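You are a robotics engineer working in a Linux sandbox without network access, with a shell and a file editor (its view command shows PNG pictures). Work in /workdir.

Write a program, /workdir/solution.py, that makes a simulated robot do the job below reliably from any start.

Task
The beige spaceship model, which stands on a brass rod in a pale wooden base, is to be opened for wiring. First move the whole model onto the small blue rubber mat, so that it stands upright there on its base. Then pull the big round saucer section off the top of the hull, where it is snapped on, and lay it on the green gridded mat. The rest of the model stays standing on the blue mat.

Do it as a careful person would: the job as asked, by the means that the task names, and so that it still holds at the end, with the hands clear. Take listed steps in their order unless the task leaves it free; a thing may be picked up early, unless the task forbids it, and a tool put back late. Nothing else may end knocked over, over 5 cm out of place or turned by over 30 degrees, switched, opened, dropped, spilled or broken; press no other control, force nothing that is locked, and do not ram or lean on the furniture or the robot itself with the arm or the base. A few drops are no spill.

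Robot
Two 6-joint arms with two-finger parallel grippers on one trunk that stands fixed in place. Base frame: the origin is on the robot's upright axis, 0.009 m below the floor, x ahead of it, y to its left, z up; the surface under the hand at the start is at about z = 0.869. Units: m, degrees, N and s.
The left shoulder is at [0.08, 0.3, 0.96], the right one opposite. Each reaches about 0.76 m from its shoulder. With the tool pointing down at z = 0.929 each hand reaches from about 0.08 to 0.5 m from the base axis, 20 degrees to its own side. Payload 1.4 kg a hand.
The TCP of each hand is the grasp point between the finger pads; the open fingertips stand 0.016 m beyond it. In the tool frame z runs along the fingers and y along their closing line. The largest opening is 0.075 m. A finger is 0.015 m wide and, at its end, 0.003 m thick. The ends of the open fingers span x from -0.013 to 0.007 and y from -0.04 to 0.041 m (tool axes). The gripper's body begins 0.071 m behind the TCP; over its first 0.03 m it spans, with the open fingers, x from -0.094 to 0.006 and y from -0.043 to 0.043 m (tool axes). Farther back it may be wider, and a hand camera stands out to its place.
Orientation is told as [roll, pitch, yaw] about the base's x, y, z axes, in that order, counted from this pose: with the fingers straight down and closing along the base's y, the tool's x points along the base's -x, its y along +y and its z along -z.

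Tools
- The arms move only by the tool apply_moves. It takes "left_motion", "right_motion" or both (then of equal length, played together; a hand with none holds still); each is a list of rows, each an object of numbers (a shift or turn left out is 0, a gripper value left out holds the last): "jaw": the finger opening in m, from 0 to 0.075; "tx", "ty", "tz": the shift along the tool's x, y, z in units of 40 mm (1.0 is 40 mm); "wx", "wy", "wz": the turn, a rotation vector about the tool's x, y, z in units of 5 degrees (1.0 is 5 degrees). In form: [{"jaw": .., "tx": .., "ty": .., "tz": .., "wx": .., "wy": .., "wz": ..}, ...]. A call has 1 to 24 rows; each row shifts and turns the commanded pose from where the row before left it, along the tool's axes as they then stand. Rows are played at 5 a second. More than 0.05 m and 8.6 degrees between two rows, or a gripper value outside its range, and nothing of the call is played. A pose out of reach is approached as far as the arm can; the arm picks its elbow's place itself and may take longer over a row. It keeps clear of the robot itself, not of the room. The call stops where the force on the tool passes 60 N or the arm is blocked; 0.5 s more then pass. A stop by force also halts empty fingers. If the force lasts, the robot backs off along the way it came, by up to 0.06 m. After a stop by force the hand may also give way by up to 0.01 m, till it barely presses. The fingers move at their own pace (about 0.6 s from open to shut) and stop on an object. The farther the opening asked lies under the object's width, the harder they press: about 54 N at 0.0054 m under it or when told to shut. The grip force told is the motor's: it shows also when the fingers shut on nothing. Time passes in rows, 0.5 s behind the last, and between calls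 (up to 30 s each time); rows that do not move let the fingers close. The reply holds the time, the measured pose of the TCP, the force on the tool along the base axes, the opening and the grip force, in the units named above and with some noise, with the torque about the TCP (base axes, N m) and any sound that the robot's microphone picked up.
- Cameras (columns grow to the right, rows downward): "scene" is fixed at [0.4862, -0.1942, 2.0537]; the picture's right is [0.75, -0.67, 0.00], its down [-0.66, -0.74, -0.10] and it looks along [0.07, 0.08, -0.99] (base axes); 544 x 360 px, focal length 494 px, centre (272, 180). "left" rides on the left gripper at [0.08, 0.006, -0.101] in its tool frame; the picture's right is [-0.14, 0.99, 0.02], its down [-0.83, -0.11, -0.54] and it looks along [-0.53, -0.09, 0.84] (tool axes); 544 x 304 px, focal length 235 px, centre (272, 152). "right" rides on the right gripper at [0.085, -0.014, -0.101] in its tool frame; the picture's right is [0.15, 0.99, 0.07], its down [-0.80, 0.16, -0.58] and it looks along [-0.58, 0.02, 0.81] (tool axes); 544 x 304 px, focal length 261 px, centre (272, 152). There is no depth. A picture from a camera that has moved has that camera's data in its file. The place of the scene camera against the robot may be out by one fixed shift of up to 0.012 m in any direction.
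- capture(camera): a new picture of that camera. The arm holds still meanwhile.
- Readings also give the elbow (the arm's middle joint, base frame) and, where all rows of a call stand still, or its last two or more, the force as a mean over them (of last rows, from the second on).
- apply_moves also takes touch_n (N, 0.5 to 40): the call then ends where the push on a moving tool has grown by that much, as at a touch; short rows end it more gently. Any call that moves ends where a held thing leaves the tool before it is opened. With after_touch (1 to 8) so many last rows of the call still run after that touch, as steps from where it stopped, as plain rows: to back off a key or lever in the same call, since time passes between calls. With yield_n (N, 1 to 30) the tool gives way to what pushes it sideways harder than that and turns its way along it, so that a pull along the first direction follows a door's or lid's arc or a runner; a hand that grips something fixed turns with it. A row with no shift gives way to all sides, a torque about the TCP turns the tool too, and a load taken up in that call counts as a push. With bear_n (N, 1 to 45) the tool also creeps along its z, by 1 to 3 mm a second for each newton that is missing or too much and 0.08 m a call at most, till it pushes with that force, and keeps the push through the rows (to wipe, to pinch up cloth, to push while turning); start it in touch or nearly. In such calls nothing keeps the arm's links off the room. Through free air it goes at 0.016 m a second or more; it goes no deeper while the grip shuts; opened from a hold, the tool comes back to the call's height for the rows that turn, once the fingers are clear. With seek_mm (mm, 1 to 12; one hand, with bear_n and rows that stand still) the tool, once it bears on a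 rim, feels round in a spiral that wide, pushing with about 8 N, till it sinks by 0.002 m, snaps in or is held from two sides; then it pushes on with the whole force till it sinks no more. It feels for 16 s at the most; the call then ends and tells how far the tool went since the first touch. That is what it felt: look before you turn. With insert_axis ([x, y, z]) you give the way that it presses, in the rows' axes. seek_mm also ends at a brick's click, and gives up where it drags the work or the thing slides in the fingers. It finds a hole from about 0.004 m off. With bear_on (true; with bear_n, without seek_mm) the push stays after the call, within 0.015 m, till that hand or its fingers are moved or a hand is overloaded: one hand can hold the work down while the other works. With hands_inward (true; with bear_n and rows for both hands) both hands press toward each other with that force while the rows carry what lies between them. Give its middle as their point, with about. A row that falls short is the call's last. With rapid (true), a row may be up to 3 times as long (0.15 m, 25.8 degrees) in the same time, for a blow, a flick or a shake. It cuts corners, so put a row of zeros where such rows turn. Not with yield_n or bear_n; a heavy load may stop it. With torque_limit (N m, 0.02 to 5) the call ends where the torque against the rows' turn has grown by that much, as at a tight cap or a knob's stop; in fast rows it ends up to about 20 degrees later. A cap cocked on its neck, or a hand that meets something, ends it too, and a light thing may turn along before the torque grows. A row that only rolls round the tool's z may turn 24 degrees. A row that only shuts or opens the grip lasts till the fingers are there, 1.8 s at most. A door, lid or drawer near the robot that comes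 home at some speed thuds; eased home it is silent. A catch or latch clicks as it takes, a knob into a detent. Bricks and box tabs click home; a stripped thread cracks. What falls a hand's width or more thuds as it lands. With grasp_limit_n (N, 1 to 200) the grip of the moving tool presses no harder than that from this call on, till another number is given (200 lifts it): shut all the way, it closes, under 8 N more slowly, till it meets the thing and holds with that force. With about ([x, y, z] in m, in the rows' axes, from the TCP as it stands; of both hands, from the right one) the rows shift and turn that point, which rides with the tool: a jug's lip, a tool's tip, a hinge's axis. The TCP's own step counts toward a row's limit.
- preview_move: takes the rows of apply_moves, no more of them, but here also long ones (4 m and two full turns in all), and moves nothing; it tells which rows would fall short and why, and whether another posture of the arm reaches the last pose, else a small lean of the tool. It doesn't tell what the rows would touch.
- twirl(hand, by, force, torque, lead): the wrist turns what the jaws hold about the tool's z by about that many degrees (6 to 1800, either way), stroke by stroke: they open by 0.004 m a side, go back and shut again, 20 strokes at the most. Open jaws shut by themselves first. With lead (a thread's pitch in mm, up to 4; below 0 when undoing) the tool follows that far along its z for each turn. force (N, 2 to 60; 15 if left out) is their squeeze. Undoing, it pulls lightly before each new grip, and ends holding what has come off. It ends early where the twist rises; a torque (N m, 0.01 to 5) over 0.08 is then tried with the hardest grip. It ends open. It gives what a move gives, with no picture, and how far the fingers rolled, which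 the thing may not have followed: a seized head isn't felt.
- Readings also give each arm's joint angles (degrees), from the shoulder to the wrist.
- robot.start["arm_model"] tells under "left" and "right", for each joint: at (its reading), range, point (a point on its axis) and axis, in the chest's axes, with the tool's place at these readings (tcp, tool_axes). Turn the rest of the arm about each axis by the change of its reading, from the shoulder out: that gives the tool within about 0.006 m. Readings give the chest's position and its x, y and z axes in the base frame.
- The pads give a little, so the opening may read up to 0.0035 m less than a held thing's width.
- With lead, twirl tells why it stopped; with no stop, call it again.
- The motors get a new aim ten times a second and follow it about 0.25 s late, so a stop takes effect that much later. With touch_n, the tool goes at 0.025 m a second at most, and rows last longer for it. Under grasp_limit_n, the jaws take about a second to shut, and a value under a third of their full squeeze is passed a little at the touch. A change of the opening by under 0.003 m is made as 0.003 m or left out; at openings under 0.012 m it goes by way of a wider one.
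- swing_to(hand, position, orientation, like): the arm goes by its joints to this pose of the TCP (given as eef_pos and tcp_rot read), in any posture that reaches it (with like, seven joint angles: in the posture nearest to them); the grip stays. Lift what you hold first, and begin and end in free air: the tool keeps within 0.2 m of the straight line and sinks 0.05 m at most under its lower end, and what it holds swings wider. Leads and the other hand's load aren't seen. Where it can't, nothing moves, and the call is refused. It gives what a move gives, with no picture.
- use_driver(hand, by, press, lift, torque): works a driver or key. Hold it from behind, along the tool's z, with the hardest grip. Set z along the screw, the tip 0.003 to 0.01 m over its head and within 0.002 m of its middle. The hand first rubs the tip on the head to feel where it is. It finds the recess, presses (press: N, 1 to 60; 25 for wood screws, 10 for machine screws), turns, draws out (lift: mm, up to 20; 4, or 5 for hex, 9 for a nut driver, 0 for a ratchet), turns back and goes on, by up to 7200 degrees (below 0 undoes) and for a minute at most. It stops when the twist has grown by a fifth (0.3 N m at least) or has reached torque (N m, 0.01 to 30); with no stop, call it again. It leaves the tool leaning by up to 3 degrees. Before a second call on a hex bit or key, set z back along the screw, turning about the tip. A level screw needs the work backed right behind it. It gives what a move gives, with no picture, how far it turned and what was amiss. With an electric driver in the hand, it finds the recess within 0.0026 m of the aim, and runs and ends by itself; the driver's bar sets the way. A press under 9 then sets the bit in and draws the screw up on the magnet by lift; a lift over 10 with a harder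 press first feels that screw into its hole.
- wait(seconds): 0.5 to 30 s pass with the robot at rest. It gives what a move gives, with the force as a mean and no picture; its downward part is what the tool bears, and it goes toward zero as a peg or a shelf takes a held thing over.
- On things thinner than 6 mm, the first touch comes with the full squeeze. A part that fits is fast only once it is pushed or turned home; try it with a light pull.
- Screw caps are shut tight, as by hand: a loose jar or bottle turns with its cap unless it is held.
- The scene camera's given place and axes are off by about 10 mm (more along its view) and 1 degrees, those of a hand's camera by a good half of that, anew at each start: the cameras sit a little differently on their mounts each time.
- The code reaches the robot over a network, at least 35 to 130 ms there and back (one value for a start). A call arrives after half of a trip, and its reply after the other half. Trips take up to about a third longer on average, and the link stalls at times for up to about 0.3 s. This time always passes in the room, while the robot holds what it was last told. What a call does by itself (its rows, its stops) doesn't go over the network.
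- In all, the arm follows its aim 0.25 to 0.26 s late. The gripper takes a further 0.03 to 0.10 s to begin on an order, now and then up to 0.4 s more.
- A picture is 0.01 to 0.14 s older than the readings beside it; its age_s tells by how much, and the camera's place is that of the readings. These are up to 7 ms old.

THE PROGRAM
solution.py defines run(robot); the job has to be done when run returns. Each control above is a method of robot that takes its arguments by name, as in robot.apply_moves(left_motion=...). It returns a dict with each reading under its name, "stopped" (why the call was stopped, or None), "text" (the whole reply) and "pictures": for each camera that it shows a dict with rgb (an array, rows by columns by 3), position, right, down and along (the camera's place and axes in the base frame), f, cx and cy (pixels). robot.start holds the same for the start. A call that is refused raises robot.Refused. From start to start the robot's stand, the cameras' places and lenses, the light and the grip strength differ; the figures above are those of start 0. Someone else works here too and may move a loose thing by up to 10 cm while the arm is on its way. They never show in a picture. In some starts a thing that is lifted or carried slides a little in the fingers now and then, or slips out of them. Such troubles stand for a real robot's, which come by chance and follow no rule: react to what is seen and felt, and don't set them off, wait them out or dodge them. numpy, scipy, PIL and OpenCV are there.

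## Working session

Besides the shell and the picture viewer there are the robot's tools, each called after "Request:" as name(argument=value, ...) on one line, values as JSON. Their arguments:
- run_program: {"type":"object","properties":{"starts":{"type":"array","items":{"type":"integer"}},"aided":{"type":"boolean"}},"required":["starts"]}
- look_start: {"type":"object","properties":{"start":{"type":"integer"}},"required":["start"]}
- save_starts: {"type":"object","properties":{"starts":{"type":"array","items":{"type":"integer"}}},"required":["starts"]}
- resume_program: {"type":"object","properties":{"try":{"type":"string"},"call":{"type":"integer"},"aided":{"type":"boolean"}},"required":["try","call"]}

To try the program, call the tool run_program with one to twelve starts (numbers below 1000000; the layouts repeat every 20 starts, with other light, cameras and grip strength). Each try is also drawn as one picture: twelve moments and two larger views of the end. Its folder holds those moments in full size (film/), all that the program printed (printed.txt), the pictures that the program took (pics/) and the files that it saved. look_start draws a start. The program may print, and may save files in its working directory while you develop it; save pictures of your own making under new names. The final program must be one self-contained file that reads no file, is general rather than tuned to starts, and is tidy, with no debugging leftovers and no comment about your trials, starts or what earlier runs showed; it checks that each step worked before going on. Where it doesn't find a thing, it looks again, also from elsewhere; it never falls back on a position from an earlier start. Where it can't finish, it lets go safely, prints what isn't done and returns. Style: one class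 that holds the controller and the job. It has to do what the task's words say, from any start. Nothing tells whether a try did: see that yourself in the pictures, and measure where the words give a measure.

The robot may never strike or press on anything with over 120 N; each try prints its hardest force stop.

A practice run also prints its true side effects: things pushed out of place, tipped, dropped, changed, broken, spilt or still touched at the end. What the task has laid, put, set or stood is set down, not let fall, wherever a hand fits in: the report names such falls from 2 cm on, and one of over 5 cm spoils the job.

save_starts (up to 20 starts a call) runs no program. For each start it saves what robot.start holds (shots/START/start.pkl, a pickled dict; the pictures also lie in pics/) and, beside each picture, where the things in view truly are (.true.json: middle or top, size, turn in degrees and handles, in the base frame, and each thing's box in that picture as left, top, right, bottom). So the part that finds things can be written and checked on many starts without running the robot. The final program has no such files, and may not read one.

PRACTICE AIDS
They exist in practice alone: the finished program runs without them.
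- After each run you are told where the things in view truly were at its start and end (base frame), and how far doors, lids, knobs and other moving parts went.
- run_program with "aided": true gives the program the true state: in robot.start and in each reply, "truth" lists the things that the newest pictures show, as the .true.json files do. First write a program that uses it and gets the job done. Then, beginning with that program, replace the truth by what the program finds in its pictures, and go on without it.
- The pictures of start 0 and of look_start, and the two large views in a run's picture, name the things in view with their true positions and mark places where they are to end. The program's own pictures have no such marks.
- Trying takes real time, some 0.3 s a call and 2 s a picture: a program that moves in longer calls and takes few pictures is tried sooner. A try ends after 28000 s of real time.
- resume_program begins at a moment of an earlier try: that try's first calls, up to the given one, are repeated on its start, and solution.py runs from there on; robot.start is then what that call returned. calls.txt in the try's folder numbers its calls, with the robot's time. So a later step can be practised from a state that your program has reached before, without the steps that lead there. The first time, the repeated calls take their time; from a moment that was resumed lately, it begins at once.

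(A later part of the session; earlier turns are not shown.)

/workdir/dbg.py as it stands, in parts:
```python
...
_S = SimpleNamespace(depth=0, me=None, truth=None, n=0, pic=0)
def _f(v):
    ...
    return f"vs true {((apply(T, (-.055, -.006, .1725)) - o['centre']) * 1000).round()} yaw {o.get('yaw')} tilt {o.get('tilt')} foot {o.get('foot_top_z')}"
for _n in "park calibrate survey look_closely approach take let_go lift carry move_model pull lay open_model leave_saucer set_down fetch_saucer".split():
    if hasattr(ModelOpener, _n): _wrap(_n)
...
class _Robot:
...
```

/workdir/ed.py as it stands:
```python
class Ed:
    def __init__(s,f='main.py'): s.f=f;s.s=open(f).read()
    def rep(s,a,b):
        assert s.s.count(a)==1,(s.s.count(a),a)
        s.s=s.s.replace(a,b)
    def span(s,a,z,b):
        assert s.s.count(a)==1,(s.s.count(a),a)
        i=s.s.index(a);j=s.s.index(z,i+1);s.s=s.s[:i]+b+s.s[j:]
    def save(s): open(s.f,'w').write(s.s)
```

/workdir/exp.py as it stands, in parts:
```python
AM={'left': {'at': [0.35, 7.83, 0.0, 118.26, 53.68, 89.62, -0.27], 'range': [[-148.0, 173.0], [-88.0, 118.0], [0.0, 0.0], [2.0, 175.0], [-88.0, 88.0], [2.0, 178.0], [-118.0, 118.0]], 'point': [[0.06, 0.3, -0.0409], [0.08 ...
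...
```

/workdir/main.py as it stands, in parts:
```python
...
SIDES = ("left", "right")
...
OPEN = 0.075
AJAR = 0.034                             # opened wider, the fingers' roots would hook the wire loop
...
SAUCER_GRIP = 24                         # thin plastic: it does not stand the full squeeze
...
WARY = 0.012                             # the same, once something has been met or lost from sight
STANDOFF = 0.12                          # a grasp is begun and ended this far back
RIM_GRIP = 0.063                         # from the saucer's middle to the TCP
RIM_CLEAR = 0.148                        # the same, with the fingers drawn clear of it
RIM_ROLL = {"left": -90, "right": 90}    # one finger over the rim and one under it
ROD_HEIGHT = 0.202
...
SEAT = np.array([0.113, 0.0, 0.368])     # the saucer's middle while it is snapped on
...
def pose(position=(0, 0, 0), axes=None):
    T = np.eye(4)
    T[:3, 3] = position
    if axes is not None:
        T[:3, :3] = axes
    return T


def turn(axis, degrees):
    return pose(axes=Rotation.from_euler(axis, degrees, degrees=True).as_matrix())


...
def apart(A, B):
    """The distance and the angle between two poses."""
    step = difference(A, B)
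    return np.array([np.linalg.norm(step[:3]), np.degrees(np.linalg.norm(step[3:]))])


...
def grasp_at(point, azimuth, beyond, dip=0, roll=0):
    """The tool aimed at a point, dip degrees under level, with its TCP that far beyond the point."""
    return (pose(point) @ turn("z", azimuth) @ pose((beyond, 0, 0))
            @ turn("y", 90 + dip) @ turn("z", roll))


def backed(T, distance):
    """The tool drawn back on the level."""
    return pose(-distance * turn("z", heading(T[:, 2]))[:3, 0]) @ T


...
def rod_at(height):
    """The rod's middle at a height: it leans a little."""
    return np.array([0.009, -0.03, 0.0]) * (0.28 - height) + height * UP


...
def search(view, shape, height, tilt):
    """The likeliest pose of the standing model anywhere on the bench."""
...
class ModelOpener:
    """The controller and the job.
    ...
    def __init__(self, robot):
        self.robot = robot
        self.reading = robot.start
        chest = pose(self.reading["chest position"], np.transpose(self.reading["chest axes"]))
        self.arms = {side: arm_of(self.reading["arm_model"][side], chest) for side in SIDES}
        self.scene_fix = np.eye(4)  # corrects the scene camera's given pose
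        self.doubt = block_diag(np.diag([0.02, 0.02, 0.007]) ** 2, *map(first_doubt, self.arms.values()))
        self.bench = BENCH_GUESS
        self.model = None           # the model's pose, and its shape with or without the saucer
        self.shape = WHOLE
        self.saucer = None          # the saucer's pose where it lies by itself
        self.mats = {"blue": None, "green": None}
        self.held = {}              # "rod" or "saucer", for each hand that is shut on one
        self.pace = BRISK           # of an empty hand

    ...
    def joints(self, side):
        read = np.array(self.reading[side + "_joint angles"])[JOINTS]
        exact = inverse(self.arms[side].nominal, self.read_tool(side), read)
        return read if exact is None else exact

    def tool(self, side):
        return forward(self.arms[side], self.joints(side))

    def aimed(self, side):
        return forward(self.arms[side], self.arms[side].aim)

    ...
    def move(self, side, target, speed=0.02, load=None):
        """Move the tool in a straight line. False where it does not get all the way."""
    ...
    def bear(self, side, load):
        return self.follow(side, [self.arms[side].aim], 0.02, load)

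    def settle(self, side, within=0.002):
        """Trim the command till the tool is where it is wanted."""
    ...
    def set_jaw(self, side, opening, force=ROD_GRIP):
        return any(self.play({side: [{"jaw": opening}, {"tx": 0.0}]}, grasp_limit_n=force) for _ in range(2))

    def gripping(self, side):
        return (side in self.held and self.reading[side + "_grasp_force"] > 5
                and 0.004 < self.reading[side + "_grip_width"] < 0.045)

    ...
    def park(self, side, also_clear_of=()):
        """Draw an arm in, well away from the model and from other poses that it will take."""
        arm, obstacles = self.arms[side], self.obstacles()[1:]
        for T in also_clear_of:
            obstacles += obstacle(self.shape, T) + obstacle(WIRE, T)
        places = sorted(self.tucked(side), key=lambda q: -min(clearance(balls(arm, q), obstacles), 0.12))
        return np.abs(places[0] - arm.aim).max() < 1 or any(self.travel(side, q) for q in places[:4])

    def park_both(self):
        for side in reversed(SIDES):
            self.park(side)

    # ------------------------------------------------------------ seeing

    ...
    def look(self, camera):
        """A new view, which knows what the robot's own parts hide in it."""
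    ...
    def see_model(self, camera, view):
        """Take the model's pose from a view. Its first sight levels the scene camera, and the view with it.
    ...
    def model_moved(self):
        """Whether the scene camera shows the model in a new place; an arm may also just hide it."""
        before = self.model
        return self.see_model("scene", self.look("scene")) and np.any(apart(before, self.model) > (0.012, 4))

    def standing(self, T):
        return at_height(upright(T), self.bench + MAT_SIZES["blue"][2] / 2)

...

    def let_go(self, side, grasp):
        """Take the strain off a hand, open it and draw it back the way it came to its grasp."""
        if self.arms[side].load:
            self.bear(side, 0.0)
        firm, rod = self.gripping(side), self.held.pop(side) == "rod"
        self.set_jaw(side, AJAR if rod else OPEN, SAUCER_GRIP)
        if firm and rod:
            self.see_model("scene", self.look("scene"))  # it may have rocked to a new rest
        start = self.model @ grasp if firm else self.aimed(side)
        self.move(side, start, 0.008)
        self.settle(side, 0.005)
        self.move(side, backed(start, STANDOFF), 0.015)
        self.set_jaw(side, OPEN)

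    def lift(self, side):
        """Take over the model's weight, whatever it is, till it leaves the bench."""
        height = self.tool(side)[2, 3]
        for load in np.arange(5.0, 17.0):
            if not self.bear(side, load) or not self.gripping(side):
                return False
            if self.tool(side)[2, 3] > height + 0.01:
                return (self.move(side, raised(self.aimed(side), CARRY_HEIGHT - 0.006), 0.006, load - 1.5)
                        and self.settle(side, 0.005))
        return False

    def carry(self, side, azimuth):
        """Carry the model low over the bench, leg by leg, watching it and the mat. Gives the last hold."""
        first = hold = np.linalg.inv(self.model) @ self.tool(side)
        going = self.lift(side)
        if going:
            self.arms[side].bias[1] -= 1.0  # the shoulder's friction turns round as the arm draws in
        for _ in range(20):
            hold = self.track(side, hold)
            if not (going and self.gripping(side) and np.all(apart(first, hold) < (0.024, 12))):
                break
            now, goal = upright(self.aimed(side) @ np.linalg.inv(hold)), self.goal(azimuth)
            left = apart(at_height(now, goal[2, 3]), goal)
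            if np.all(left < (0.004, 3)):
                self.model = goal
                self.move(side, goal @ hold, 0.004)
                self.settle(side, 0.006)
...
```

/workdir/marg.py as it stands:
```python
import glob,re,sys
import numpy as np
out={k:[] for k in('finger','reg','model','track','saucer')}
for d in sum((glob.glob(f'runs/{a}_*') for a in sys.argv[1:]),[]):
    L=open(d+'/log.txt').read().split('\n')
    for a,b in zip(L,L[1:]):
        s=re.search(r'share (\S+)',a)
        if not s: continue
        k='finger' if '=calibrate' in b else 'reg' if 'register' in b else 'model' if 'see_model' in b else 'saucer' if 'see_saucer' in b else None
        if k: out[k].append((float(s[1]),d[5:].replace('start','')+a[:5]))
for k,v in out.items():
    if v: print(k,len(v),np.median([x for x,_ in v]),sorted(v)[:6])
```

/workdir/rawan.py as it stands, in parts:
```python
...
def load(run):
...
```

Request:
run_program(starts=[55507,51102,47,70007,70107,43,50,52,108,70202], aided=true)

```text
start 55507: the program ran to its end; ended at 189 s after 122 calls; force stops 0; side effects: none; picture: runs/047_start55507/film.png
truly, at the start (base frame, m): spaceship model middle [0.749, -0.131, 1.028], turned -86.0 degrees; soldering mat top [0.521, -0.02, 0.859], turned -80.0 degrees; green work mat middle [0.477, -0.394, 0.857], turned -86.0 degrees; soft dusting brush middle [0.587, 0.397, 0.859], turned -116.0 degrees; red paint brush middle [0.669, 0.411, 0.859], turned -92.0 degrees; silicone soldering mat middle [0.521, -0.02, 0.858], turned -86.0 degrees; wiring note middle [0.743, -0.367, 0.856], its own corners [[0.637, -0.311, 0.856], [0.649, -0.44, 0.856], [0.848, -0.423, 0.856], [0.837, -0.293, 0.856]], 100% lying open; sanding block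 middle [0.608, 0.597, 0.87], turned -86.0 degrees; ribbed paint test plate middle [0.763, 0.441, 0.858], turned -128.0 degrees; black lead middle [0.725, -0.521, 0.859]; red lead middle [0.729, -0.531, 0.859]; hull cover middle [0.718, 0.595, 0.86], turned -86.0 degrees; long crocodile clip middle [0.763, -0.563, 0.858], turned -96.0 degrees; wooden stirring stick middle [0.84, 0.374, 0.856], turned -21.0 degrees
truly, at the end (base frame, m): spaceship model middle [0.489, 0.004, 1.033], turned -46.0 degrees; saucer section middle [0.477, -0.402, 0.881], turned -75.0 degrees; green work mat middle [0.477, -0.394, 0.857], turned -86.0 degrees
truly, parts that move: clamp lever turns from 0 (shut) to 42 (open) degrees: -0 at the start, -0 to -0 on the way, -0 at the end; heat dial turns from 0 (shut) to 270 (open) degrees: 0 at the start, 0 to 0 on the way, 0 at the end
Done.
time 188.9

start 51102: the program ran to its end; ended at 227 s after 157 calls; force stops 0; side effects: none; picture: runs/047_start51102/film.png
truly, at the start (base frame, m): spaceship model middle [0.736, 0.116, 1.029], turned -89.0 degrees; soldering mat top [0.513, 0.239, 0.859], turned -83.0 degrees; silicone soldering mat middle [0.513, 0.239, 0.858], turned -89.0 degrees; green work mat middle [0.449, -0.133, 0.858], turned -89.0 degrees; black lead middle [0.689, -0.276, 0.859]; red lead middle [0.691, -0.289, 0.859]; long crocodile clip middle [0.693, -0.301, 0.858], turned -142.0 degrees; wiring note middle [0.717, -0.119, 0.856], its own corners [[0.615, -0.057, 0.856], [0.619, -0.187, 0.856], [0.819, -0.18, 0.856], [0.814, -0.051, 0.856]], 100% lying open; blue led board middle [0.631, -0.595, 0.861], turned -64.0 degrees; red clip lead middle [0.786, -0.239, 0.857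]; soft dusting brush middle [0.624, 0.635, 0.86], turned -113.0 degrees; soldering iron cord middle [0.843, -0.286, 0.895]
truly, at the end (base frame, m): spaceship model middle [0.487, 0.263, 1.034], turned -48.0 degrees; strip of masking tape middle [0.416, 0.352, 1.204], turned -48.0 degrees; blue led board middle [0.631, -0.595, 0.861], turned -64.0 degrees
truly, parts that move: heat dial turns from 0 (shut) to 270 (open) degrees: 0 at the start, 0 to 0 on the way, 0 at the end; fine current knob turns from 0 (shut) to 300 (open) degrees: 0 at the start, 0 to 0 on the way, 0 at the end; current knob turns from 0 (shut) to 300 (open) degrees: 150 at the start, 150 to 150 on the way, 150 at the end; fine voltage knob turns from 0 (shut) to 300 (open) degrees: 0 at the start, 0 to 0 on the way, 0 at the end; voltage knob turns from 0 (shut) to 300 (open) degrees: 0 at the start, 0 to 0 on the way, 0 at the end; red rocker switch turns from -12 (shut) to 12 (open) degrees: -12 at the start, -12 to -12 on the way, -12 at the end; power button slides from 0 (shut) to 4 (open) mm: -0 at the start, -0 to -0 on the way, -0 at the end; clamp lever turns from 0 (shut) to 42 (open) degrees: -0 at the start, -0 to -0 on the way, -0 at the end
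Done.
time 226.4

start 47: the program ran to its end; ended at 231 s after 154 calls; force stops 0; side effects: none; picture: runs/047_start47/film.png
truly, at the start (base frame, m): spaceship model middle [0.749, -0.131, 1.028], turned -86.0 degrees; soldering mat top [0.521, -0.02, 0.859], turned -80.0 degrees; green work mat middle [0.477, -0.394, 0.857], turned -86.0 degrees; soft dusting brush middle [0.587, 0.397, 0.859], turned -116.0 degrees; red paint brush middle [0.669, 0.411, 0.859], turned -92.0 degrees; silicone soldering mat middle [0.521, -0.02, 0.858], turned -86.0 degrees; wiring note middle [0.743, -0.367, 0.856], its own corners [[0.637, -0.311, 0.856], [0.649, -0.44, 0.856], [0.848, -0.423, 0.856], [0.837, -0.293, 0.856]], 100% lying open; ribbed paint test plate middle [0.763, 0.441, 0.858], turned -128.0 degrees; black lead middle [0.725, -0.521, 0.859]; red lead middle [0.729, -0.531, 0.859]; wooden stirring stick middle [0.84, 0.374, 0.856], turned -21.0 degrees
truly, at the end (base frame, m): spaceship model middle [0.486, 0.004, 1.033], turned -40.0 degrees; saucer section middle [0.471, -0.408, 0.881], turned -73.0 degrees; green work mat middle [0.477, -0.394, 0.857], turned -86.0 degrees
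truly, parts that move: clamp lever turns from 0 (shut) to 42 (open) degrees: -0 at the start, -0 to -0 on the way, -0 at the end; fine current knob turns from 0 (shut) to 300 (open) degrees: 0 at the start, 0 to 0 on the way, 0 at the end; current knob turns from 0 (shut) to 300 (open) degrees: 150 at the start, 150 to 150 on the way, 150 at the end; fine voltage knob turns from 0 (shut) to 300 (open) degrees: 0 at the start, 0 to 0 on the way, 0 at the end; voltage knob turns from 0 (shut) to 300 (open) degrees: 0 at the start, 0 to 0 on the way, 0 at the end
Done.
time 231.2

start 70007: the program ran to its end; ended at 198 s after 127 calls; force stops 0; side effects: none; picture: runs/047_start70007/film.png
truly, at the start (base frame, m): spaceship model middle [0.749, -0.131, 1.028], turned -86.0 degrees; soldering mat top [0.521, -0.02, 0.859], turned -80.0 degrees; green work mat middle [0.477, -0.394, 0.857], turned -86.0 degrees; soft dusting brush middle [0.587, 0.397, 0.859], turned -116.0 degrees; red paint brush middle [0.669, 0.411, 0.859], turned -92.0 degrees; silicone soldering mat middle [0.521, -0.02, 0.858], turned -86.0 degrees; wiring note middle [0.743, -0.367, 0.856], its own corners [[0.637, -0.311, 0.856], [0.649, -0.44, 0.856], [0.848, -0.423, 0.856], [0.837, -0.293, 0.856]], 100% lying open; sanding block middle [0.608, 0.597, 0.87], turned -86.0 degrees; ribbed paint test plate middle [0.763, 0.441, 0.858], turned -128.0 degrees; black lead middle [0.725, -0.521, 0.859]; red lead middle [0.729, -0.531, 0.859]; hull cover middle [0.718, 0.595, 0.86], turned -86.0 degrees; wooden stirring stick middle [0.84, 0.374, 0.856], turned -21.0 degrees
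truly, at the end (base frame, m): spaceship model middle [0.489, 0.005, 1.033], turned -47.0 degrees; saucer section middle [0.489, -0.407, 0.881], turned -72.0 degrees; green work mat middle [0.477, -0.394, 0.857], turned -86.0 degrees; soft dusting brush middle [0.587, 0.397, 0.859], turned -116.0 degrees; sanding block middle [0.608, 0.597, 0.87], turned -86.0 degrees
truly, parts that move: fine current knob turns from 0 (shut) to 300 (open) degrees: 0 at the start, 0 to 0 on the way, 0 at the end; current knob turns from 0 (shut) to 300 (open) degrees: 150 at the start, 150 to 150 on the way, 150 at the end; fine voltage knob turns from 0 (shut) to 300 (open) degrees: 0 at the start, 0 to 0 on the way, 0 at the end; clamp lever turns from 0 (shut) to 42 (open) degrees: -0 at the start, -0 to -0 on the way, -0 at the end; power button slides from 0 (shut) to 4 (open) mm: -0 at the start, -0 to -0 on the way, -0 at the end; voltage knob turns from 0 (shut) to 300 (open) degrees: 0 at the start, 0 to 0 on the way, 0 at the end; earth terminal turns from 0 (shut) to 360 (open) degrees: 0 at the start, 0 to 0 on the way, 0 at the end
Done.
time 197.7

start 70107: the program ran to its end; ended at 215 s after 145 calls; force stops 0; side effects: none; picture: runs/047_start70107/film.png
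truly, at the start (base frame, m): spaceship model middle [0.749, -0.131, 1.028], turned -86.0 degrees; soldering mat top [0.521, -0.02, 0.859], turned -80.0 degrees; green work mat middle [0.477, -0.394, 0.857], turned -86.0 degrees; soft dusting brush middle [0.587, 0.397, 0.859], turned -116.0 degrees; red paint brush middle [0.669, 0.411, 0.859], turned -92.0 degrees; silicone soldering mat middle [0.521, -0.02, 0.858], turned -86.0 degrees; wiring note middle [0.743, -0.367, 0.856], its own corners [[0.637, -0.311, 0.856], [0.649, -0.44, 0.856], [0.848, -0.423, 0.856], [0.837, -0.293, 0.856]], 100% lying open; sanding block middle [0.608, 0.597, 0.87], turned -86.0 degrees; ribbed paint test plate middle [0.763, 0.441, 0.858], turned -128.0 degrees; black lead middle [0.725, -0.521, 0.859]; red lead middle [0.729, -0.531, 0.859]; hull cover middle [0.718, 0.595, 0.86], turned -86.0 degrees; wooden stirring stick middle [0.84, 0.374, 0.856], turned -21.0 degrees
truly, at the end (base frame, m): spaceship model middle [0.489, 0.007, 1.033], turned -45.0 degrees; saucer section middle [0.469, -0.409, 0.881], turned -75.0 degrees; green work mat middle [0.477, -0.394, 0.857], turned -86.0 degrees; soft dusting brush middle [0.587, 0.397, 0.859], turned -116.0 degrees; sanding block middle [0.608, 0.597, 0.87], turned -86.0 degrees
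truly, parts that move: fine current knob turns from 0 (shut) to 300 (open) degrees: 0 at the start, 0 to 0 on the way, 0 at the end; current knob turns from 0 (shut) to 300 (open) degrees: 150 at the start, 150 to 150 on the way, 150 at the end; fine voltage knob turns from 0 (shut) to 300 (open) degrees: 0 at the start, 0 to 0 on the way, 0 at the end; clamp lever turns from 0 (shut) to 42 (open) degrees: -0 at the start, -0 to -0 on the way, -0 at the end; power button slides from 0 (shut) to 4 (open) mm: -0 at the start, -0 to -0 on the way, -0 at the end; voltage knob turns from 0 (shut) to 300 (open) degrees: 0 at the start, 0 to 0 on the way, 0 at the end
Done.
time 214.6

start 43: the program ran to its end; ended at 192 s after 126 calls; force stops 0; side effects: none; picture: runs/047_start43/film.png
truly, at the start (base frame, m): spaceship model middle [0.754, -0.103, 1.032], turned -89.0 degrees; soldering mat top [0.53, 0.019, 0.862], turned -83.0 degrees; green work mat middle [0.469, -0.352, 0.861], turned -89.0 degrees; soft dusting brush middle [0.634, 0.424, 0.864], turned -70.0 degrees; silicone soldering mat middle [0.53, 0.019, 0.862], turned -89.0 degrees; red paint brush middle [0.674, 0.499, 0.864], turned -60.0 degrees; wiring note middle [0.736, -0.337, 0.86], its own corners [[0.633, -0.276, 0.86], [0.639, -0.406, 0.86], [0.838, -0.398, 0.86], [0.833, -0.268, 0.86]], 100% lying open; black lead middle [0.713, -0.485, 0.864]; red lead middle [0.712, -0.505, 0.863]; sanding block middle [0.647, 0.632, 0.875], turned -89.0 degrees; long clip jaw middle [0.736, -0.558, 0.867], turned to -0.0 degrees (shut 0.0, open 22.0); long crocodile clip middle [0.748, -0.552, 0.862], turned -153.0 degrees
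truly, at the end (base frame, m): spaceship model middle [0.51, 0.041, 1.037], turned -49.0 degrees; saucer section middle [0.469, -0.368, 0.885], turned -67.0 degrees; green work mat middle [0.469, -0.352, 0.861], turned -89.0 degrees; soft dusting brush middle [0.634, 0.424, 0.864], turned -70.0 degrees; sanding block middle [0.647, 0.632, 0.875], turned -89.0 degrees; red paint brush middle [0.674, 0.499, 0.864], turned -60.0 degrees
truly, parts that move: long clip jaw turns from 0 (shut) to 22 (open) degrees: -0 at the start, -0 to -0 on the way, -0 at the end; fine current knob turns from 0 (shut) to 300 (open) degrees: 0 at the start, 0 to 0 on the way, 0 at the end; current knob turns from 0 (shut) to 300 (open) degrees: 150 at the start, 150 to 150 on the way, 150 at the end; fine voltage knob turns from 0 (shut) to 300 (open) degrees: 0 at the start, 0 to 0 on the way, 0 at the end; voltage knob turns from 0 (shut) to 300 (open) degrees: 0 at the start, 0 to 0 on the way, 0 at the end; clamp lever turns from 0 (shut) to 42 (open) degrees: -0 at the start, -0 to -0 on the way, -0 at the end
Done.
time 192.0

start 50: the program ran to its end; ended at 209 s after 126 calls; force stops 0; side effects: none; picture: runs/047_start50/film.png
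truly, at the start (base frame, m): spaceship model middle [0.718, -0.039, 1.028], turned -88.0 degrees; soldering mat top [0.494, 0.082, 0.858], turned -82.0 degrees; green work mat middle [0.434, -0.29, 0.857], turned -88.0 degrees; silicone soldering mat middle [0.494, 0.082, 0.858], turned -88.0 degrees; soft dusting brush middle [0.555, 0.521, 0.859], turned -52.0 degrees; black lead middle [0.677, -0.427, 0.859]; wiring note middle [0.701, -0.273, 0.856], its own corners [[0.598, -0.213, 0.856], [0.604, -0.343, 0.856], [0.804, -0.334, 0.856], [0.798, -0.204, 0.856]], 100% lying open; red lead middle [0.68, -0.437, 0.859]; red paint brush middle [0.648, 0.563, 0.859], turned -96.0 degrees; red clip lead middle [0.772, -0.365, 0.859]; ribbed paint test plate middle [0.733, 0.531, 0.858], turned -81.0 degrees; barrel plug middle [0.665, -0.655, 0.861], turned -153.0 degrees; sanding block middle [0.606, 0.695, 0.87], turned -88.0 degrees
truly, at the end (base frame, m): spaceship model middle [0.466, 0.109, 1.033], turned -48.0 degrees; saucer section middle [0.433, -0.295, 0.881], turned -59.0 degrees; green work mat middle [0.434, -0.29, 0.857], turned -88.0 degrees; soft dusting brush middle [0.555, 0.521, 0.859], turned -52.0 degrees; strip of masking tape middle [0.395, 0.197, 1.203], turned -48.0 degrees; sanding block middle [0.606, 0.695, 0.87], turned -88.0 degrees; red paint brush middle [0.648, 0.563, 0.859], turned -96.0 degrees; blue led board middle [0.558, -0.81, 0.86], turned -74.0 degrees
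truly, parts that move: clamp lever turns from 0 (shut) to 42 (open) degrees: -0 at the start, -0 to -0 on the way, -0 at the end; fine current knob turns from 0 (shut) to 300 (open) degrees: 0 at the start, 0 to 0 on the way, 0 at the end; red rocker switch turns from -12 (shut) to 12 (open) degrees: -12 at the start, -12 to -12 on the way, -12 at the end
Done.
time 208.6

start 52: the program ran to its end; ended at 194 s after 119 calls; force stops 0; side effects: none; picture: runs/047_start52/film.png
truly, at the start (base frame, m): spaceship model middle [0.734, -0.131, 1.039], turned -95.0 degrees; soldering mat top [0.526, 0.016, 0.87], turned -89.0 degrees; green work mat middle [0.422, -0.346, 0.868], turned -95.0 degrees; silicone soldering mat middle [0.526, 0.016, 0.869], turned -95.0 degrees; soft dusting brush middle [0.654, 0.486, 0.871], turned -86.0 degrees; black lead middle [0.647, -0.509, 0.87]; red lead middle [0.652, -0.519, 0.87]
truly, at the end (base frame, m): spaceship model middle [0.501, 0.044, 1.044], turned -56.0 degrees; saucer section middle [0.432, -0.349, 0.892], turned -62.0 degrees; green work mat middle [0.422, -0.346, 0.868], turned -95.0 degrees; black lead middle [0.647, -0.509, 0.87]; red lead middle [0.652, -0.519, 0.87]; barrel plug middle [0.607, -0.736, 0.872], turned -160.0 degrees
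truly, parts that move: clamp lever turns from 0 (shut) to 42 (open) degrees: -0 at the start, -0 to -0 on the way, -0 at the end; fine current knob turns from 0 (shut) to 300 (open) degrees: 0 at the start, 0 to 0 on the way, 0 at the end; current knob turns from 0 (shut) to 300 (open) degrees: 150 at the start, 150 to 150 on the way, 150 at the end; fine voltage knob turns from 0 (shut) to 300 (open) degrees: 0 at the start, 0 to 0 on the way, 0 at the end; voltage knob turns from 0 (shut) to 300 (open) degrees: 0 at the start, 0 to 0 on the way, 0 at the end
Done.
time 193.8

start 108: the program ran to its end; ended at 185 s after 118 calls; force stops 0; side effects: none; picture: runs/047_start108/film.png
truly, at the start (base frame, m): spaceship model middle [0.731, -0.108, 1.038], turned -92.0 degrees; soldering mat top [0.515, 0.027, 0.868], turned -86.0 degrees; green work mat middle [0.431, -0.34, 0.867], turned -92.0 degrees; silicone soldering mat middle [0.515, 0.027, 0.867], turned -92.0 degrees; wiring note middle [0.699, -0.341, 0.865], its own corners [[0.6, -0.274, 0.865], [0.598, -0.404, 0.865], [0.798, -0.408, 0.865], [0.8, -0.278, 0.865]], 100% lying open; black lead middle [0.665, -0.493, 0.868]; red lead middle [0.671, -0.5, 0.868]
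truly, at the end (base frame, m): spaceship model middle [0.493, 0.055, 1.042], turned -52.0 degrees; saucer section middle [0.443, -0.345, 0.891], turned -65.0 degrees; green work mat middle [0.431, -0.34, 0.867], turned -92.0 degrees
truly, parts that move: clamp lever turns from 0 (shut) to 42 (open) degrees: -0 at the start, -0 to -0 on the way, -0 at the end; fine current knob turns from 0 (shut) to 300 (open) degrees: 0 at the start, 0 to 0 on the way, 0 at the end; current knob turns from 0 (shut) to 300 (open) degrees: 150 at the start, 150 to 150 on the way, 150 at the end; fine voltage knob turns from 0 (shut) to 300 (open) degrees: 0 at the start, 0 to 0 on the way, 0 at the end; voltage knob turns from 0 (shut) to 300 (open) degrees: 0 at the start, 0 to 0 on the way, 0 at the end
Done.
time 185.4

start 70202: the program ran to its end; ended at 236 s after 153 calls; force stops 0; side effects: none; picture: runs/047_start70202/film.png
truly, at the start (base frame, m): spaceship model middle [0.736, 0.116, 1.029], turned -89.0 degrees; soldering mat top [0.513, 0.239, 0.859], turned -83.0 degrees; silicone soldering mat middle [0.513, 0.239, 0.858], turned -89.0 degrees; green work mat middle [0.449, -0.133, 0.858], turned -89.0 degrees; black lead middle [0.689, -0.276, 0.859]; red lead middle [0.692, -0.289, 0.859]; barrel plug middle [0.677, -0.5, 0.862], turned -152.0 degrees; wiring note middle [0.717, -0.119, 0.856], its own corners [[0.615, -0.057, 0.856], [0.619, -0.187, 0.856], [0.819, -0.18, 0.856], [0.814, -0.051, 0.856]], 100% lying open; blue led board middle [0.631, -0.595, 0.861], turned -64.0 degrees; soft dusting brush middle [0.624, 0.635, 0.86], turned -113.0 degrees; soldering iron cord middle [0.843, -0.286, 0.895]
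truly, at the end (base frame, m): spaceship model middle [0.487, 0.267, 1.034], turned -49.0 degrees; fine yellow wire middle [0.437, 0.335, 1.112]; strip of masking tape middle [0.419, 0.357, 1.204], turned -49.0 degrees; blue led board middle [0.631, -0.595, 0.861], turned -64.0 degrees
truly, parts that move: fine current knob turns from 0 (shut) to 300 (open) degrees: 0 at the start, 0 to 0 on the way, 0 at the end; current knob turns from 0 (shut) to 300 (open) degrees: 150 at the start, 150 to 150 on the way, 150 at the end; fine voltage knob turns from 0 (shut) to 300 (open) degrees: 0 at the start, 0 to 0 on the way, 0 at the end; voltage knob turns from 0 (shut) to 300 (open) degrees: 0 at the start, 0 to 0 on the way, 0 at the end; clamp lever turns from 0 (shut) to 42 (open) degrees: -0 at the start, -0 to -0 on the way, -0 at the end
Done.
time 236.4
```

```bash
cd /workdir && cp main.py main_v6.py && cat > tr.py <<'E'
import sys,glob,re,numpy as np
for f in sorted(glob.glob(f'runs/{sys.argv[1]}_*/log.txt')):
    L=open(f).read().split('\n'); out=[]; rel=False
    for l in L:
        if ' track ' in l:
            m=re.search(r'-> H\[(.*?)\]az(\S+) dip(\S+) T\[.*?\]\[(.*?)\](?:.*tilt (\d+))?',l)
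            e=np.array(m[4].split(),float); h=np.array(m[1].split(),float)
            out.append(f"{np.hypot(*e[:2]):.1f}/{m[5]}"+(f"(z{h[2]*1000:.0f} d{float(m[3]):.0f})" if h[2]>.215 or abs(float(m[3]))>2.5 else ''))
        elif re.search(r' let_go',l): out.append('|'); rel=True
        elif '=let_go' in l: rel=False
        elif '=approach -> False' in l: out.append('MISS'+l[:5])
        elif 'see_model' in l and '-> False' in l: out.append('LOST'+l[:5])
        elif 'register' in l and '-> None' in l: out.append('NOREG'+l[:5])
        elif rel and 'TRUTH moved' in l: out.append('ROCK'+l[:5])
        elif '!!' in l and 'pop' not in l: out.append('!!'+l[:5])
    print(f[14:-8],*out)
E
python3 tr.py 047; python3 marg.py 047 | cut -c1-220
```

```text
108 1.0/1 0.1/0 0.2/0 0.1/0 0.5/0 0.7/1 0.5/0 0.4/0 | |
43 1.1/1 0.5/0 0.4/0 0.3/0 0.7/0 0.5/1 0.1/1(z216 d-2) 0.9/1 | |
47 1.6/2 3.1/3(z258 d-7) 0.7/1(z258 d-7) | 1.0/1 0.3/1 0.3/0 0.3/0 0.5/0 0.3/0 1.0/1 | |
50 1.0/1 0.3/0 0.4/1 0.2/0 0.5/0 0.3/0 0.1/0 0.5/0 | |
51102 1.7/2 0.6/1 0.3/0 4.4/5(z261 d-10) 0.5/1(z262 d-11) | ROCK[ 49] ROCK[ 49] 4.7/5 0.7/1 0.5/0 0.4/0 0.4/0 | |
52 2.8/3 0.5/1 0.4/0 0.5/0 0.3/0 0.6/0 0.6/0 0.6/1 | |
55507 1.6/2 0.7/1 0.5/1 0.3/0 0.2/0 0.6/0 0.4/1 0.9/1 | |
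70007 1.6/2 0.3/0 0.2/0 0.1/0 0.4/1 0.3/1 0.7/1 0.2/0 | |
70107 1.4/1 0.3/0 0.2/0 0.2/0 0.1/0 0.3/0 0.4/0 0.7/0 | |
70202 2.3/3 0.9/1 6.9/7(z257 d-12) 0.4/0(z259 d-13) | ROCK[ 48] ROCK[ 48] 5.3/5 0.5/0 0.4/1 0.1/1 1.0/0 | |
finger 20 0.725 [(0.63, '047_55507[  6]'), (0.64, '047_43[  6]'), (0.64, '047_70202[  3]'), (0.66, '047_55507[  3]'), (0.67, '047_52[  6]'), (0.71, '047_43[  3]')]
reg 162 0.78 [(0.65, '047_43[ 75]'), (0.66, '047_108[ 67]'), (0.67, '047_47[102]'), (0.67, '047_55507[ 67]'), (0.68, '047_55507[ 71]'), (0.69, '047_70007[ 68]')]
model 184 0.84 [(0.73, '047_70107[145]'), (0.74, '047_47[154]'), (0.75, '047_52[119]'), (0.75, '047_70007[127]'), (0.76, '047_47[147]'), (0.76, '047_55507[122]')]
saucer 20 0.92 [(0.91, '047_51102[148]'), (0.91, '047_51102[157]'), (0.91, '047_70202[144]'), (0.92, '047_108[108]'), (0.92, '047_108[118]'), (0.92, '047_43[126]')]
```

```bash
cd /workdir && python3 - <<'E'
import pickle,numpy as np
e=[e for e in pickle.load(open('ds.pkl','rb')) if e['d'].endswith('045_start55507') and e['n']==57][0]
open('hk0.py','w').write(open('exp.py').readline()+f'''
def inject(robot):
    r=_Robot(robot); r.start=dict(robot.start,arm_model=AM); m=ModelOpener(r)
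    for s,dq,sh in (("right",[.2,0,.3,2,1,4.6],[14,-2,7]),("left",[.1,0,0,-.3,-.4,-1.2],[-2,1,1])):
        a=m.arms[s]; sh=np.array(sh)/1000; a.at=a.at-dq; a.points=a.points+sh; a.tool=pose(sh)@a.tool
        a.aim=a.command=m.joints(s)
    m.scene_fix=np.array({e['fix'].tolist()}); m.bench=.8574
    m.model=pose((.542,-.018,.86))@turn("z",-44.4)
    m.mats=dict(blue=np.array([.522,-.018,93.5,1.04]),green=np.array([.475,-.396,93.3,1.057]))
    return m
def snap(m,tag):
    m.robot.capture(camera="right"); m.see_model("scene",m.look("scene"))
    o=_S.truth["spaceship model"]; print(tag,o["centre"],o["yaw"],o["tilt"],_f(np.linalg.inv(m.model)@m.tool("right")),m.reading["right_ft_force"])
''')
E
cat > hk.py <<'E'
def run(robot):
    m=inject(robot); s="right"; snap(m,"start")
    rod=grasp_at(rod_at(ROD_HEIGHT),60,.014)
    here=backed(m.standing(m.model)@rod,.09)
    m.move(s,here,.01); snap(m,"standoff")
    m.set_jaw(s,0.0,10)
    m.move(s,here@turn("z",90),.02); snap(m,"rolled")
    m.move(s,backed(here@turn("z",90),.05),.01); snap(m,"back5")
    m.move(s,backed(here@turn("z",90),.08),.01); snap(m,"back8")
    m.move(s,backed(here,.08),.02); m.set_jaw(s,OPEN); snap(m,"unrolled")
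E
cat main.py dbg.py hk0.py hk.py > solution.py
cat > hm.py <<'E'
import sys,glob
from PIL import Image
d=sorted(glob.glob('runs/*'))[-1];R=sorted(glob.glob(d+'/pics/*_right.png'))[-6:];S=sorted(glob.glob(d+'/pics/*_scene.png'))[-6:]
W=Image.new('RGB',(544*3,304*2))
for i,f in enumerate(R):W.paste(Image.open(f).convert('RGB').point(lambda v:255*(v/255)**.6),(i%3*544,i//3*304))
W.save('/tmp/a.png');print(d)
E
```

```text
(no output)
```

Request:
resume_program(try="045_start55507", call=60, aided=true)

```text
start 55507: the program ran to its end; ended at 120 s after 19 calls; force stops 0; side effects: none; picture: runs/048_start55507/film.png
truly, at the start (base frame, m): spaceship model middle [0.749, -0.131, 1.028], turned -86.0 degrees; soldering mat top [0.521, -0.02, 0.859], turned -80.0 degrees; green work mat middle [0.477, -0.394, 0.857], turned -86.0 degrees; soft dusting brush middle [0.587, 0.397, 0.859], turned -116.0 degrees; red paint brush middle [0.669, 0.411, 0.859], turned -92.0 degrees; silicone soldering mat middle [0.521, -0.02, 0.858], turned -86.0 degrees; wiring note middle [0.743, -0.367, 0.856], its own corners [[0.637, -0.311, 0.856], [0.649, -0.44, 0.856], [0.848, -0.423, 0.856], [0.837, -0.293, 0.856]], 100% lying open; sanding block middle [0.608, 0.597, 0.87], turned -86.0 degrees; ribbed paint test plate middle [0.763, 0.441, 0.858], turned -128.0 degrees; black lead middle [0.725, -0.521, 0.859]; red lead middle [0.729, -0.531, 0.859]; hull cover middle [0.718, 0.595, 0.86], turned -86.0 degrees; long crocodile clip middle [0.763, -0.563, 0.858], turned -96.0 degrees; wooden stirring stick middle [0.84, 0.374, 0.856], turned -21.0 degrees
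truly, at the end (base frame, m): spaceship model middle [0.413, -0.02, 1.031], turned -71.0 degrees; soldering mat top [0.521, -0.02, 0.859], turned -80.0 degrees; fine enamelled wire middle [0.373, -0.053, 1.057]; fine yellow wire middle [0.39, 0.062, 1.11]; strip of masking tape middle [0.378, 0.089, 1.201], turned -71.0 degrees; saucer section middle [0.467, -0.177, 1.225], turned -71.0 degrees; silicone soldering mat middle [0.521, -0.02, 0.858], turned -86.0 degrees; sanding block middle [0.608, 0.597, 0.87], turned -86.0 degrees; soft dusting brush middle [0.587, 0.397, 0.859], turned -116.0 degrees; green work mat middle [0.477, -0.394, 0.857], turned -86.0 degrees
truly, parts that move: clamp lever turns from 0 (shut) to 42 (open) degrees: -0 at the start, -0 to -0 on the way, -0 at the end
start [0.44, -0.012, 1.032] -56.0 2 H[-0.005 -0.031  0.203]az83 dip2.6 [5.1, 2.1, 1.3]
standoff [0.413, -0.02, 1.031] -71.0 2 H[-0.017 -0.03   0.202]az75 dip2.3 [0.0, -3.1, -0.2]
rolled [0.413, -0.02, 1.031] -71.0 2 H[-0.022 -0.029  0.208]az75 dip1.5 [-0.1, 0.0, 2.2]
back5 [0.413, -0.02, 1.031] -71.0 2 H[-0.035 -0.075  0.209]az75 dip1.6 [3.2, 0.6, -3.0]
back8 [0.413, -0.02, 1.031] -71.0 2 H[-0.043 -0.104  0.209]az75 dip1.5 [3.1, 2.8, -0.5]
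unrolled [0.413, -0.02, 1.031] -71.0 2 H[-0.04  -0.107  0.206]az75 dip1.7 [0.5, -2.3, -0.1]
```

```bash
cd /workdir && python3 hm.py
```

```text
runs/048_start55507
```

View /tmp/a.png

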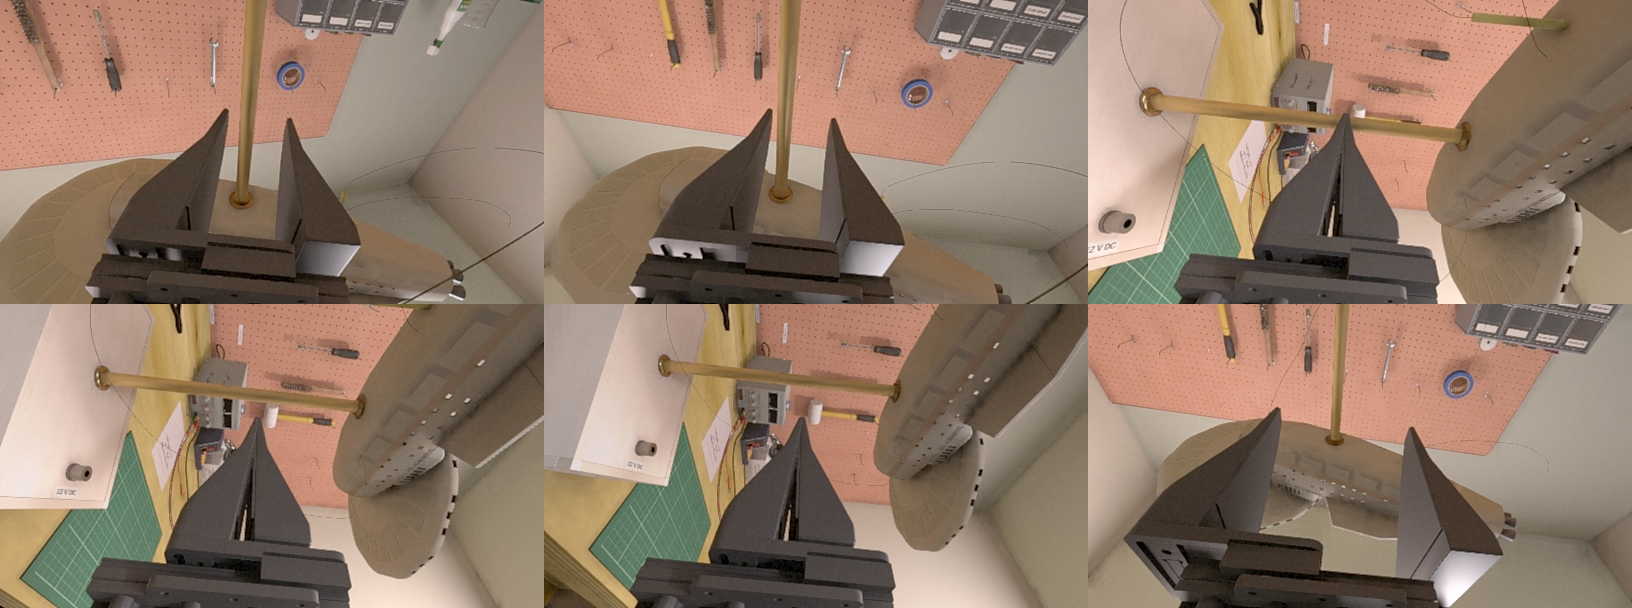

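```bash
cd /workdir && cat > hk.py <<'E'
def run(robot):
    m=inject(robot); s="right"; snap(m,"start")
    here=m.aimed(s)
    m.set_jaw(s,0.0,10); snap(m,"shut")
    m.move(s,backed(here,.02),.01); snap(m,"back2")
    here=m.aimed(s)
    m.move(s,here@turn("z",25),.02); snap(m,"roll25")
    m.move(s,here@turn("z",50),.02); snap(m,"roll50")
    m.move(s,backed(here@turn("z",50),.05),.01); snap(m,"back5")
E
cat main.py dbg.py hk0.py hk.py > solution.py; grep -n "" runs/044_start55507/calls.txt | sed -n '180,204p' | cut -d: -f2 | tr '\n' ';'
```

```text
180 263.3 s apply_moves;181 263.4 s capture;182 266.4 s apply_moves;183 267.3 s apply_moves;184 268.3 s apply_moves;185 268.3 s capture;186 270.4 s apply_moves;187 271.3 s apply_moves;188 271.4 s capture;189 273.9 s apply_moves;190 274.9 s apply_moves;191 274.9 s capture;192 277.0 s apply_moves;193 277.9 s apply_moves;194 278.9 s apply_moves;195 278.9 s capture;196 280.9 s apply_moves;197 281.0 s capture;198 284.8 s apply_moves;199 284.8 s capture;200 286.9 s apply_moves;201 288.9 s apply_moves;202 289.8 s apply_moves;203 292.8 s apply_moves;204 293.9 s apply_moves;
```

Request:
resume_program(try="045_start55507", call=60, aided=true)

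```text
start 55507: the program ran to its end; ended at 113 s after 17 calls; force stops 0; side effects: loop wire is still touched; picture: runs/049_start55507/film.png
truly, at the start (base frame, m): spaceship model middle [0.749, -0.131, 1.028], turned -86.0 degrees; soldering mat top [0.521, -0.02, 0.859], turned -80.0 degrees; green work mat middle [0.477, -0.394, 0.857], turned -86.0 degrees; soft dusting brush middle [0.587, 0.397, 0.859], turned -116.0 degrees; red paint brush middle [0.669, 0.411, 0.859], turned -92.0 degrees; silicone soldering mat middle [0.521, -0.02, 0.858], turned -86.0 degrees; wiring note middle [0.743, -0.367, 0.856], its own corners [[0.637, -0.311, 0.856], [0.649, -0.44, 0.856], [0.848, -0.423, 0.856], [0.837, -0.293, 0.856]], 100% lying open; sanding block middle [0.608, 0.597, 0.87], turned -86.0 degrees; ribbed paint test plate middle [0.763, 0.441, 0.858], turned -128.0 degrees; black lead middle [0.725, -0.521, 0.859]; red lead middle [0.729, -0.531, 0.859]; hull cover middle [0.718, 0.595, 0.86], turned -86.0 degrees; long crocodile clip middle [0.763, -0.563, 0.858], turned -96.0 degrees; wooden stirring stick middle [0.84, 0.374, 0.856], turned -21.0 degrees
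truly, at the end (base frame, m): spaceship model middle [0.439, -0.015, 1.034], turned -56.0 degrees; fine enamelled wire middle [0.37, -0.095, 1.078]; fine yellow wire middle [0.394, 0.057, 1.113]; strip of masking tape middle [0.375, 0.078, 1.205], turned -56.0 degrees; saucer section middle [0.529, -0.157, 1.226], turned -56.0 degrees; silicone soldering mat middle [0.521, -0.02, 0.858], turned -86.0 degrees; green work mat middle [0.477, -0.394, 0.857], turned -86.0 degrees
start [0.44, -0.012, 1.032] -56.0 2 H[-0.005 -0.031  0.203]az83 dip2.6 [5.1, 2.1, 1.3]
shut [0.44, -0.012, 1.032] -57.0 2 H[-0.005 -0.032  0.203]az83 dip2.7 [3.3, 0.2, -2.4]
back2 [0.44, -0.012, 1.032] -57.0 2 H[-0.007 -0.051  0.209]az83 dip1.9 [2.7, 1.7, -0.4]
roll25 [0.439, -0.012, 1.032] -57.0 2 H[-0.008 -0.052  0.207]az82 dip2.2 [0.6, 2.3, 1.9]
roll50 [0.439, -0.012, 1.032] -57.0 2 H[-0.008 -0.052  0.21 ]az83 dip1.9 [-0.1, 0.0, 0.9]
back5 [0.439, -0.015, 1.034] -56.0 3 H[-0.019 -0.095  0.223]az83 dip-0.3 [4.6, 1.9, 2.2]
```

```bash
cd /workdir && python3 hm.py
```

```text
runs/049_start55507
```

View /tmp/a.png

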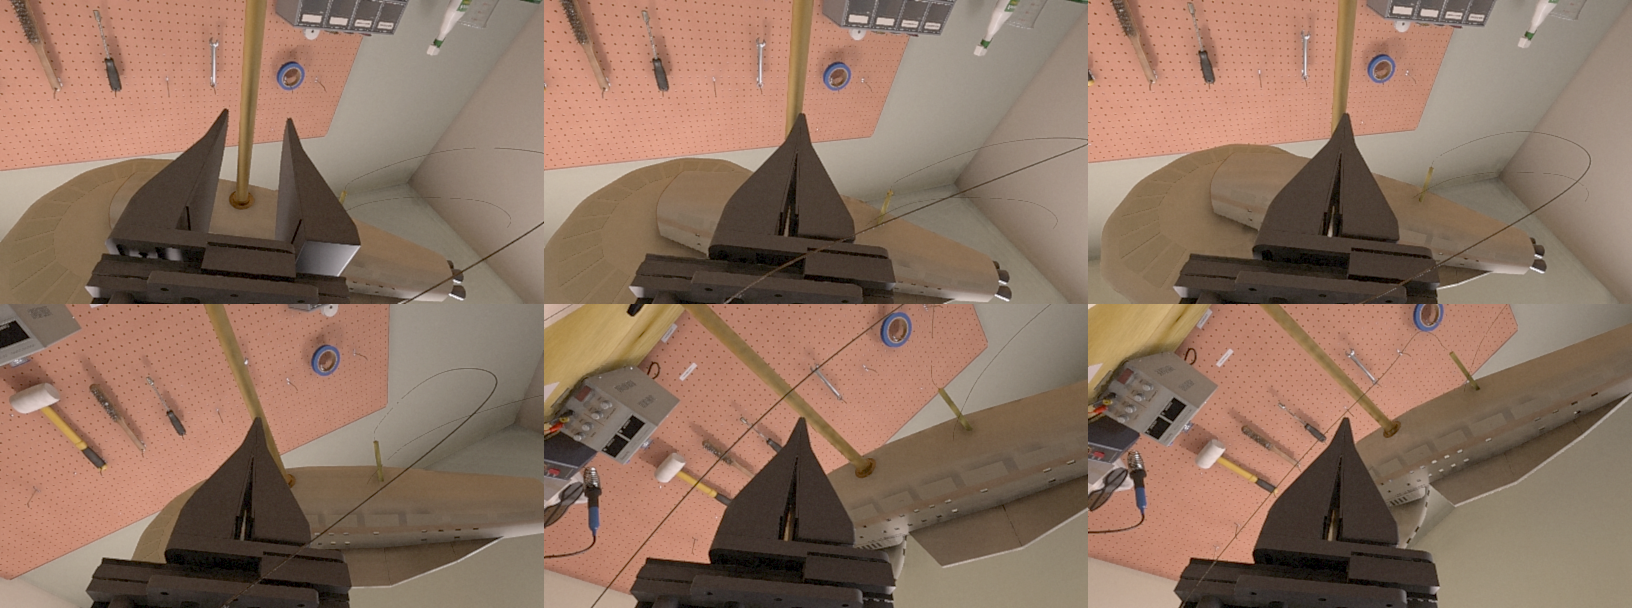

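```bash
cd /workdir && python3 - <<'E'
from ed import Ed
e=Ed()
e.span('''    def let_go(self''','''    def lift(''','''    def let_go(self, side, grasp):
        """Take the strain off a hand, open it and draw it back the way it came to its grasp."""
        if self.arms[side].load:
            self.bear(side, 0.0)
        firm, rod = self.gripping(side), self.held.pop(side) == "rod"
        self.set_jaw(side, AJAR if rod else OPEN, SAUCER_GRIP)
        if rod:
            self.see_model("scene", self.look("scene"))  # it may have rocked to a new rest
        start = self.model @ grasp if firm else self.aimed(side)
        self.move(side, start, 0.008)
        self.settle(side, 0.005)
        if not rod:
            self.move(side, backed(start, STANDOFF), 0.015)
        elif not self.leave_rod(side, start):
            self.shed_wire(side, grasp)
        self.set_jaw(side, OPEN)

    def leave_rod(self, side, start):
        """Draw a hand back through the wire loop, farther than that reaches. False where the model follows."""
        for distance in (WIRE_REACH / 2, WIRE_REACH):
            self.move(side, backed(start, distance), 0.015)
            if self.model_moved():
                return False
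        return True

    def shed_wire(self, side, grasp):
        """Slacken the loop that has caught on a gripper, and roll the shut hand so that it drops off."""
        for roll in (90, -90, 105, None):
            start = self.standing(self.model) @ grasp
            self.move(side, backed(start, 0.05), 0.012)
            if roll is None:
                self.held[side] = "wire"
                raise RuntimeError(f"the wire loop is caught on the {side} hand")
            self.set_jaw(side, 0.0, SAUCER_GRIP)
            if self.reading[side + "_grip_width"] < 0.004:
                start = start @ turn("z", roll)
                self.move(side, backed(start, 0.05))
            else:
                self.set_jaw(side, AJAR)
            if self.leave_rod(side, start):
                return

''')
e.rep('''STANDOFF = 0.12                          # a grasp is begun and ended this far back
''','''STANDOFF = 0.12                          # a grasp is begun and ended this far back
WIRE_REACH = 0.15                        # drawn back this far, a hand that has caught the wire pulls on it
''')
e.rep('''        before = self.model
        return self.see_model("scene", self.look("scene")) and np.any(apart(before, self.model) > (0.012, 4))
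''','''        before = self.model @ pose(SEAT)
        return (self.see_model("scene", self.look("scene"))
                and np.any(apart(before, self.model @ pose(SEAT)) > (0.012, 4)))
''')
e.rep('''        for side in reversed(SIDES):
            self.park(side)
''','''        for side in reversed(SIDES):
            if side not in self.held:
                self.park(side)
''')
e.rep('''# "rod" or "saucer", for each hand that is shut on one''','''# "rod", "saucer" or "wire", for each hand that is not free''')
e.save()
E
sed -i 's/leave_saucer set_down/leave_saucer leave_rod shed_wire set_down/' dbg.py
cat > hk.py <<'E'
def run(robot):
    m=inject(robot); s="right"; snap(m,"start")
    rod=grasp_at(rod_at(ROD_HEIGHT),60,.014)
    if not m.leave_rod(s,m.aimed(s)):
        snap(m,"caught"); m.shed_wire(s,rod)
    snap(m,"free"); m.set_jaw(s,OPEN); m.park_both(); snap(m,"parked")
E
cat main.py dbg.py hk0.py hk.py > solution.py
```

```text
(no output)
```

Request:
resume_program(try="045_start55507", call=59, aided=true)

```text
start 55507: the program ran to its end; ended at 134 s after 26 calls; force stops 0; side effects: none; picture: runs/050_start55507/film.png
truly, at the start (base frame, m): spaceship model middle [0.749, -0.131, 1.028], turned -86.0 degrees; soldering mat top [0.521, -0.02, 0.859], turned -80.0 degrees; green work mat middle [0.477, -0.394, 0.857], turned -86.0 degrees; soft dusting brush middle [0.587, 0.397, 0.859], turned -116.0 degrees; red paint brush middle [0.669, 0.411, 0.859], turned -92.0 degrees; silicone soldering mat middle [0.521, -0.02, 0.858], turned -86.0 degrees; wiring note middle [0.743, -0.367, 0.856], its own corners [[0.637, -0.311, 0.856], [0.649, -0.44, 0.856], [0.848, -0.423, 0.856], [0.837, -0.293, 0.856]],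 100% lying open; sanding block middle [0.608, 0.597, 0.87], turned -86.0 degrees; ribbed paint test plate middle [0.763, 0.441, 0.858], turned -128.0 degrees; black lead middle [0.725, -0.521, 0.859]; red lead middle [0.729, -0.531, 0.859]; hull cover middle [0.718, 0.595, 0.86], turned -86.0 degrees; long crocodile clip middle [0.763, -0.563, 0.858], turned -96.0 degrees; wooden stirring stick middle [0.84, 0.374, 0.856], turned -21.0 degrees
truly, at the end (base frame, m): spaceship model middle [0.464, -0.001, 1.033], turned -67.0 degrees; soldering mat top [0.521, -0.02, 0.859], turned -80.0 degrees; green work mat middle [0.477, -0.394, 0.857], turned -86.0 degrees; sanding block middle [0.608, 0.597, 0.87], turned -86.0 degrees; soft dusting brush middle [0.587, 0.397, 0.859], turned -116.0 degrees
truly, parts that move: clamp lever turns from 0 (shut) to 42 (open) degrees: -0 at the start, -0 to -0 on the way, -0 at the end
start [0.471, 0.001, 1.036] -53.0 2 H[0.004 0.043 0.207]az79 dip0.2 [0.8, 0.1, 2.2]
caught [0.457, -0.001, 1.033] -53.0 3 H[ 0.002 -0.005  0.199]az80 dip0.9 [3.7, 2.2, 0.2]
free [0.464, -0.001, 1.033] -67.0 0 H[-0.067 -0.117  0.197]az61 dip0.0 [2.3, 2.2, -1.3]
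parked [0.464, -0.001, 1.033] -67.0 0 H[ 0.354 -0.395  0.171]az18 dip22.7 [0.6, 0.1, -1.0]
```

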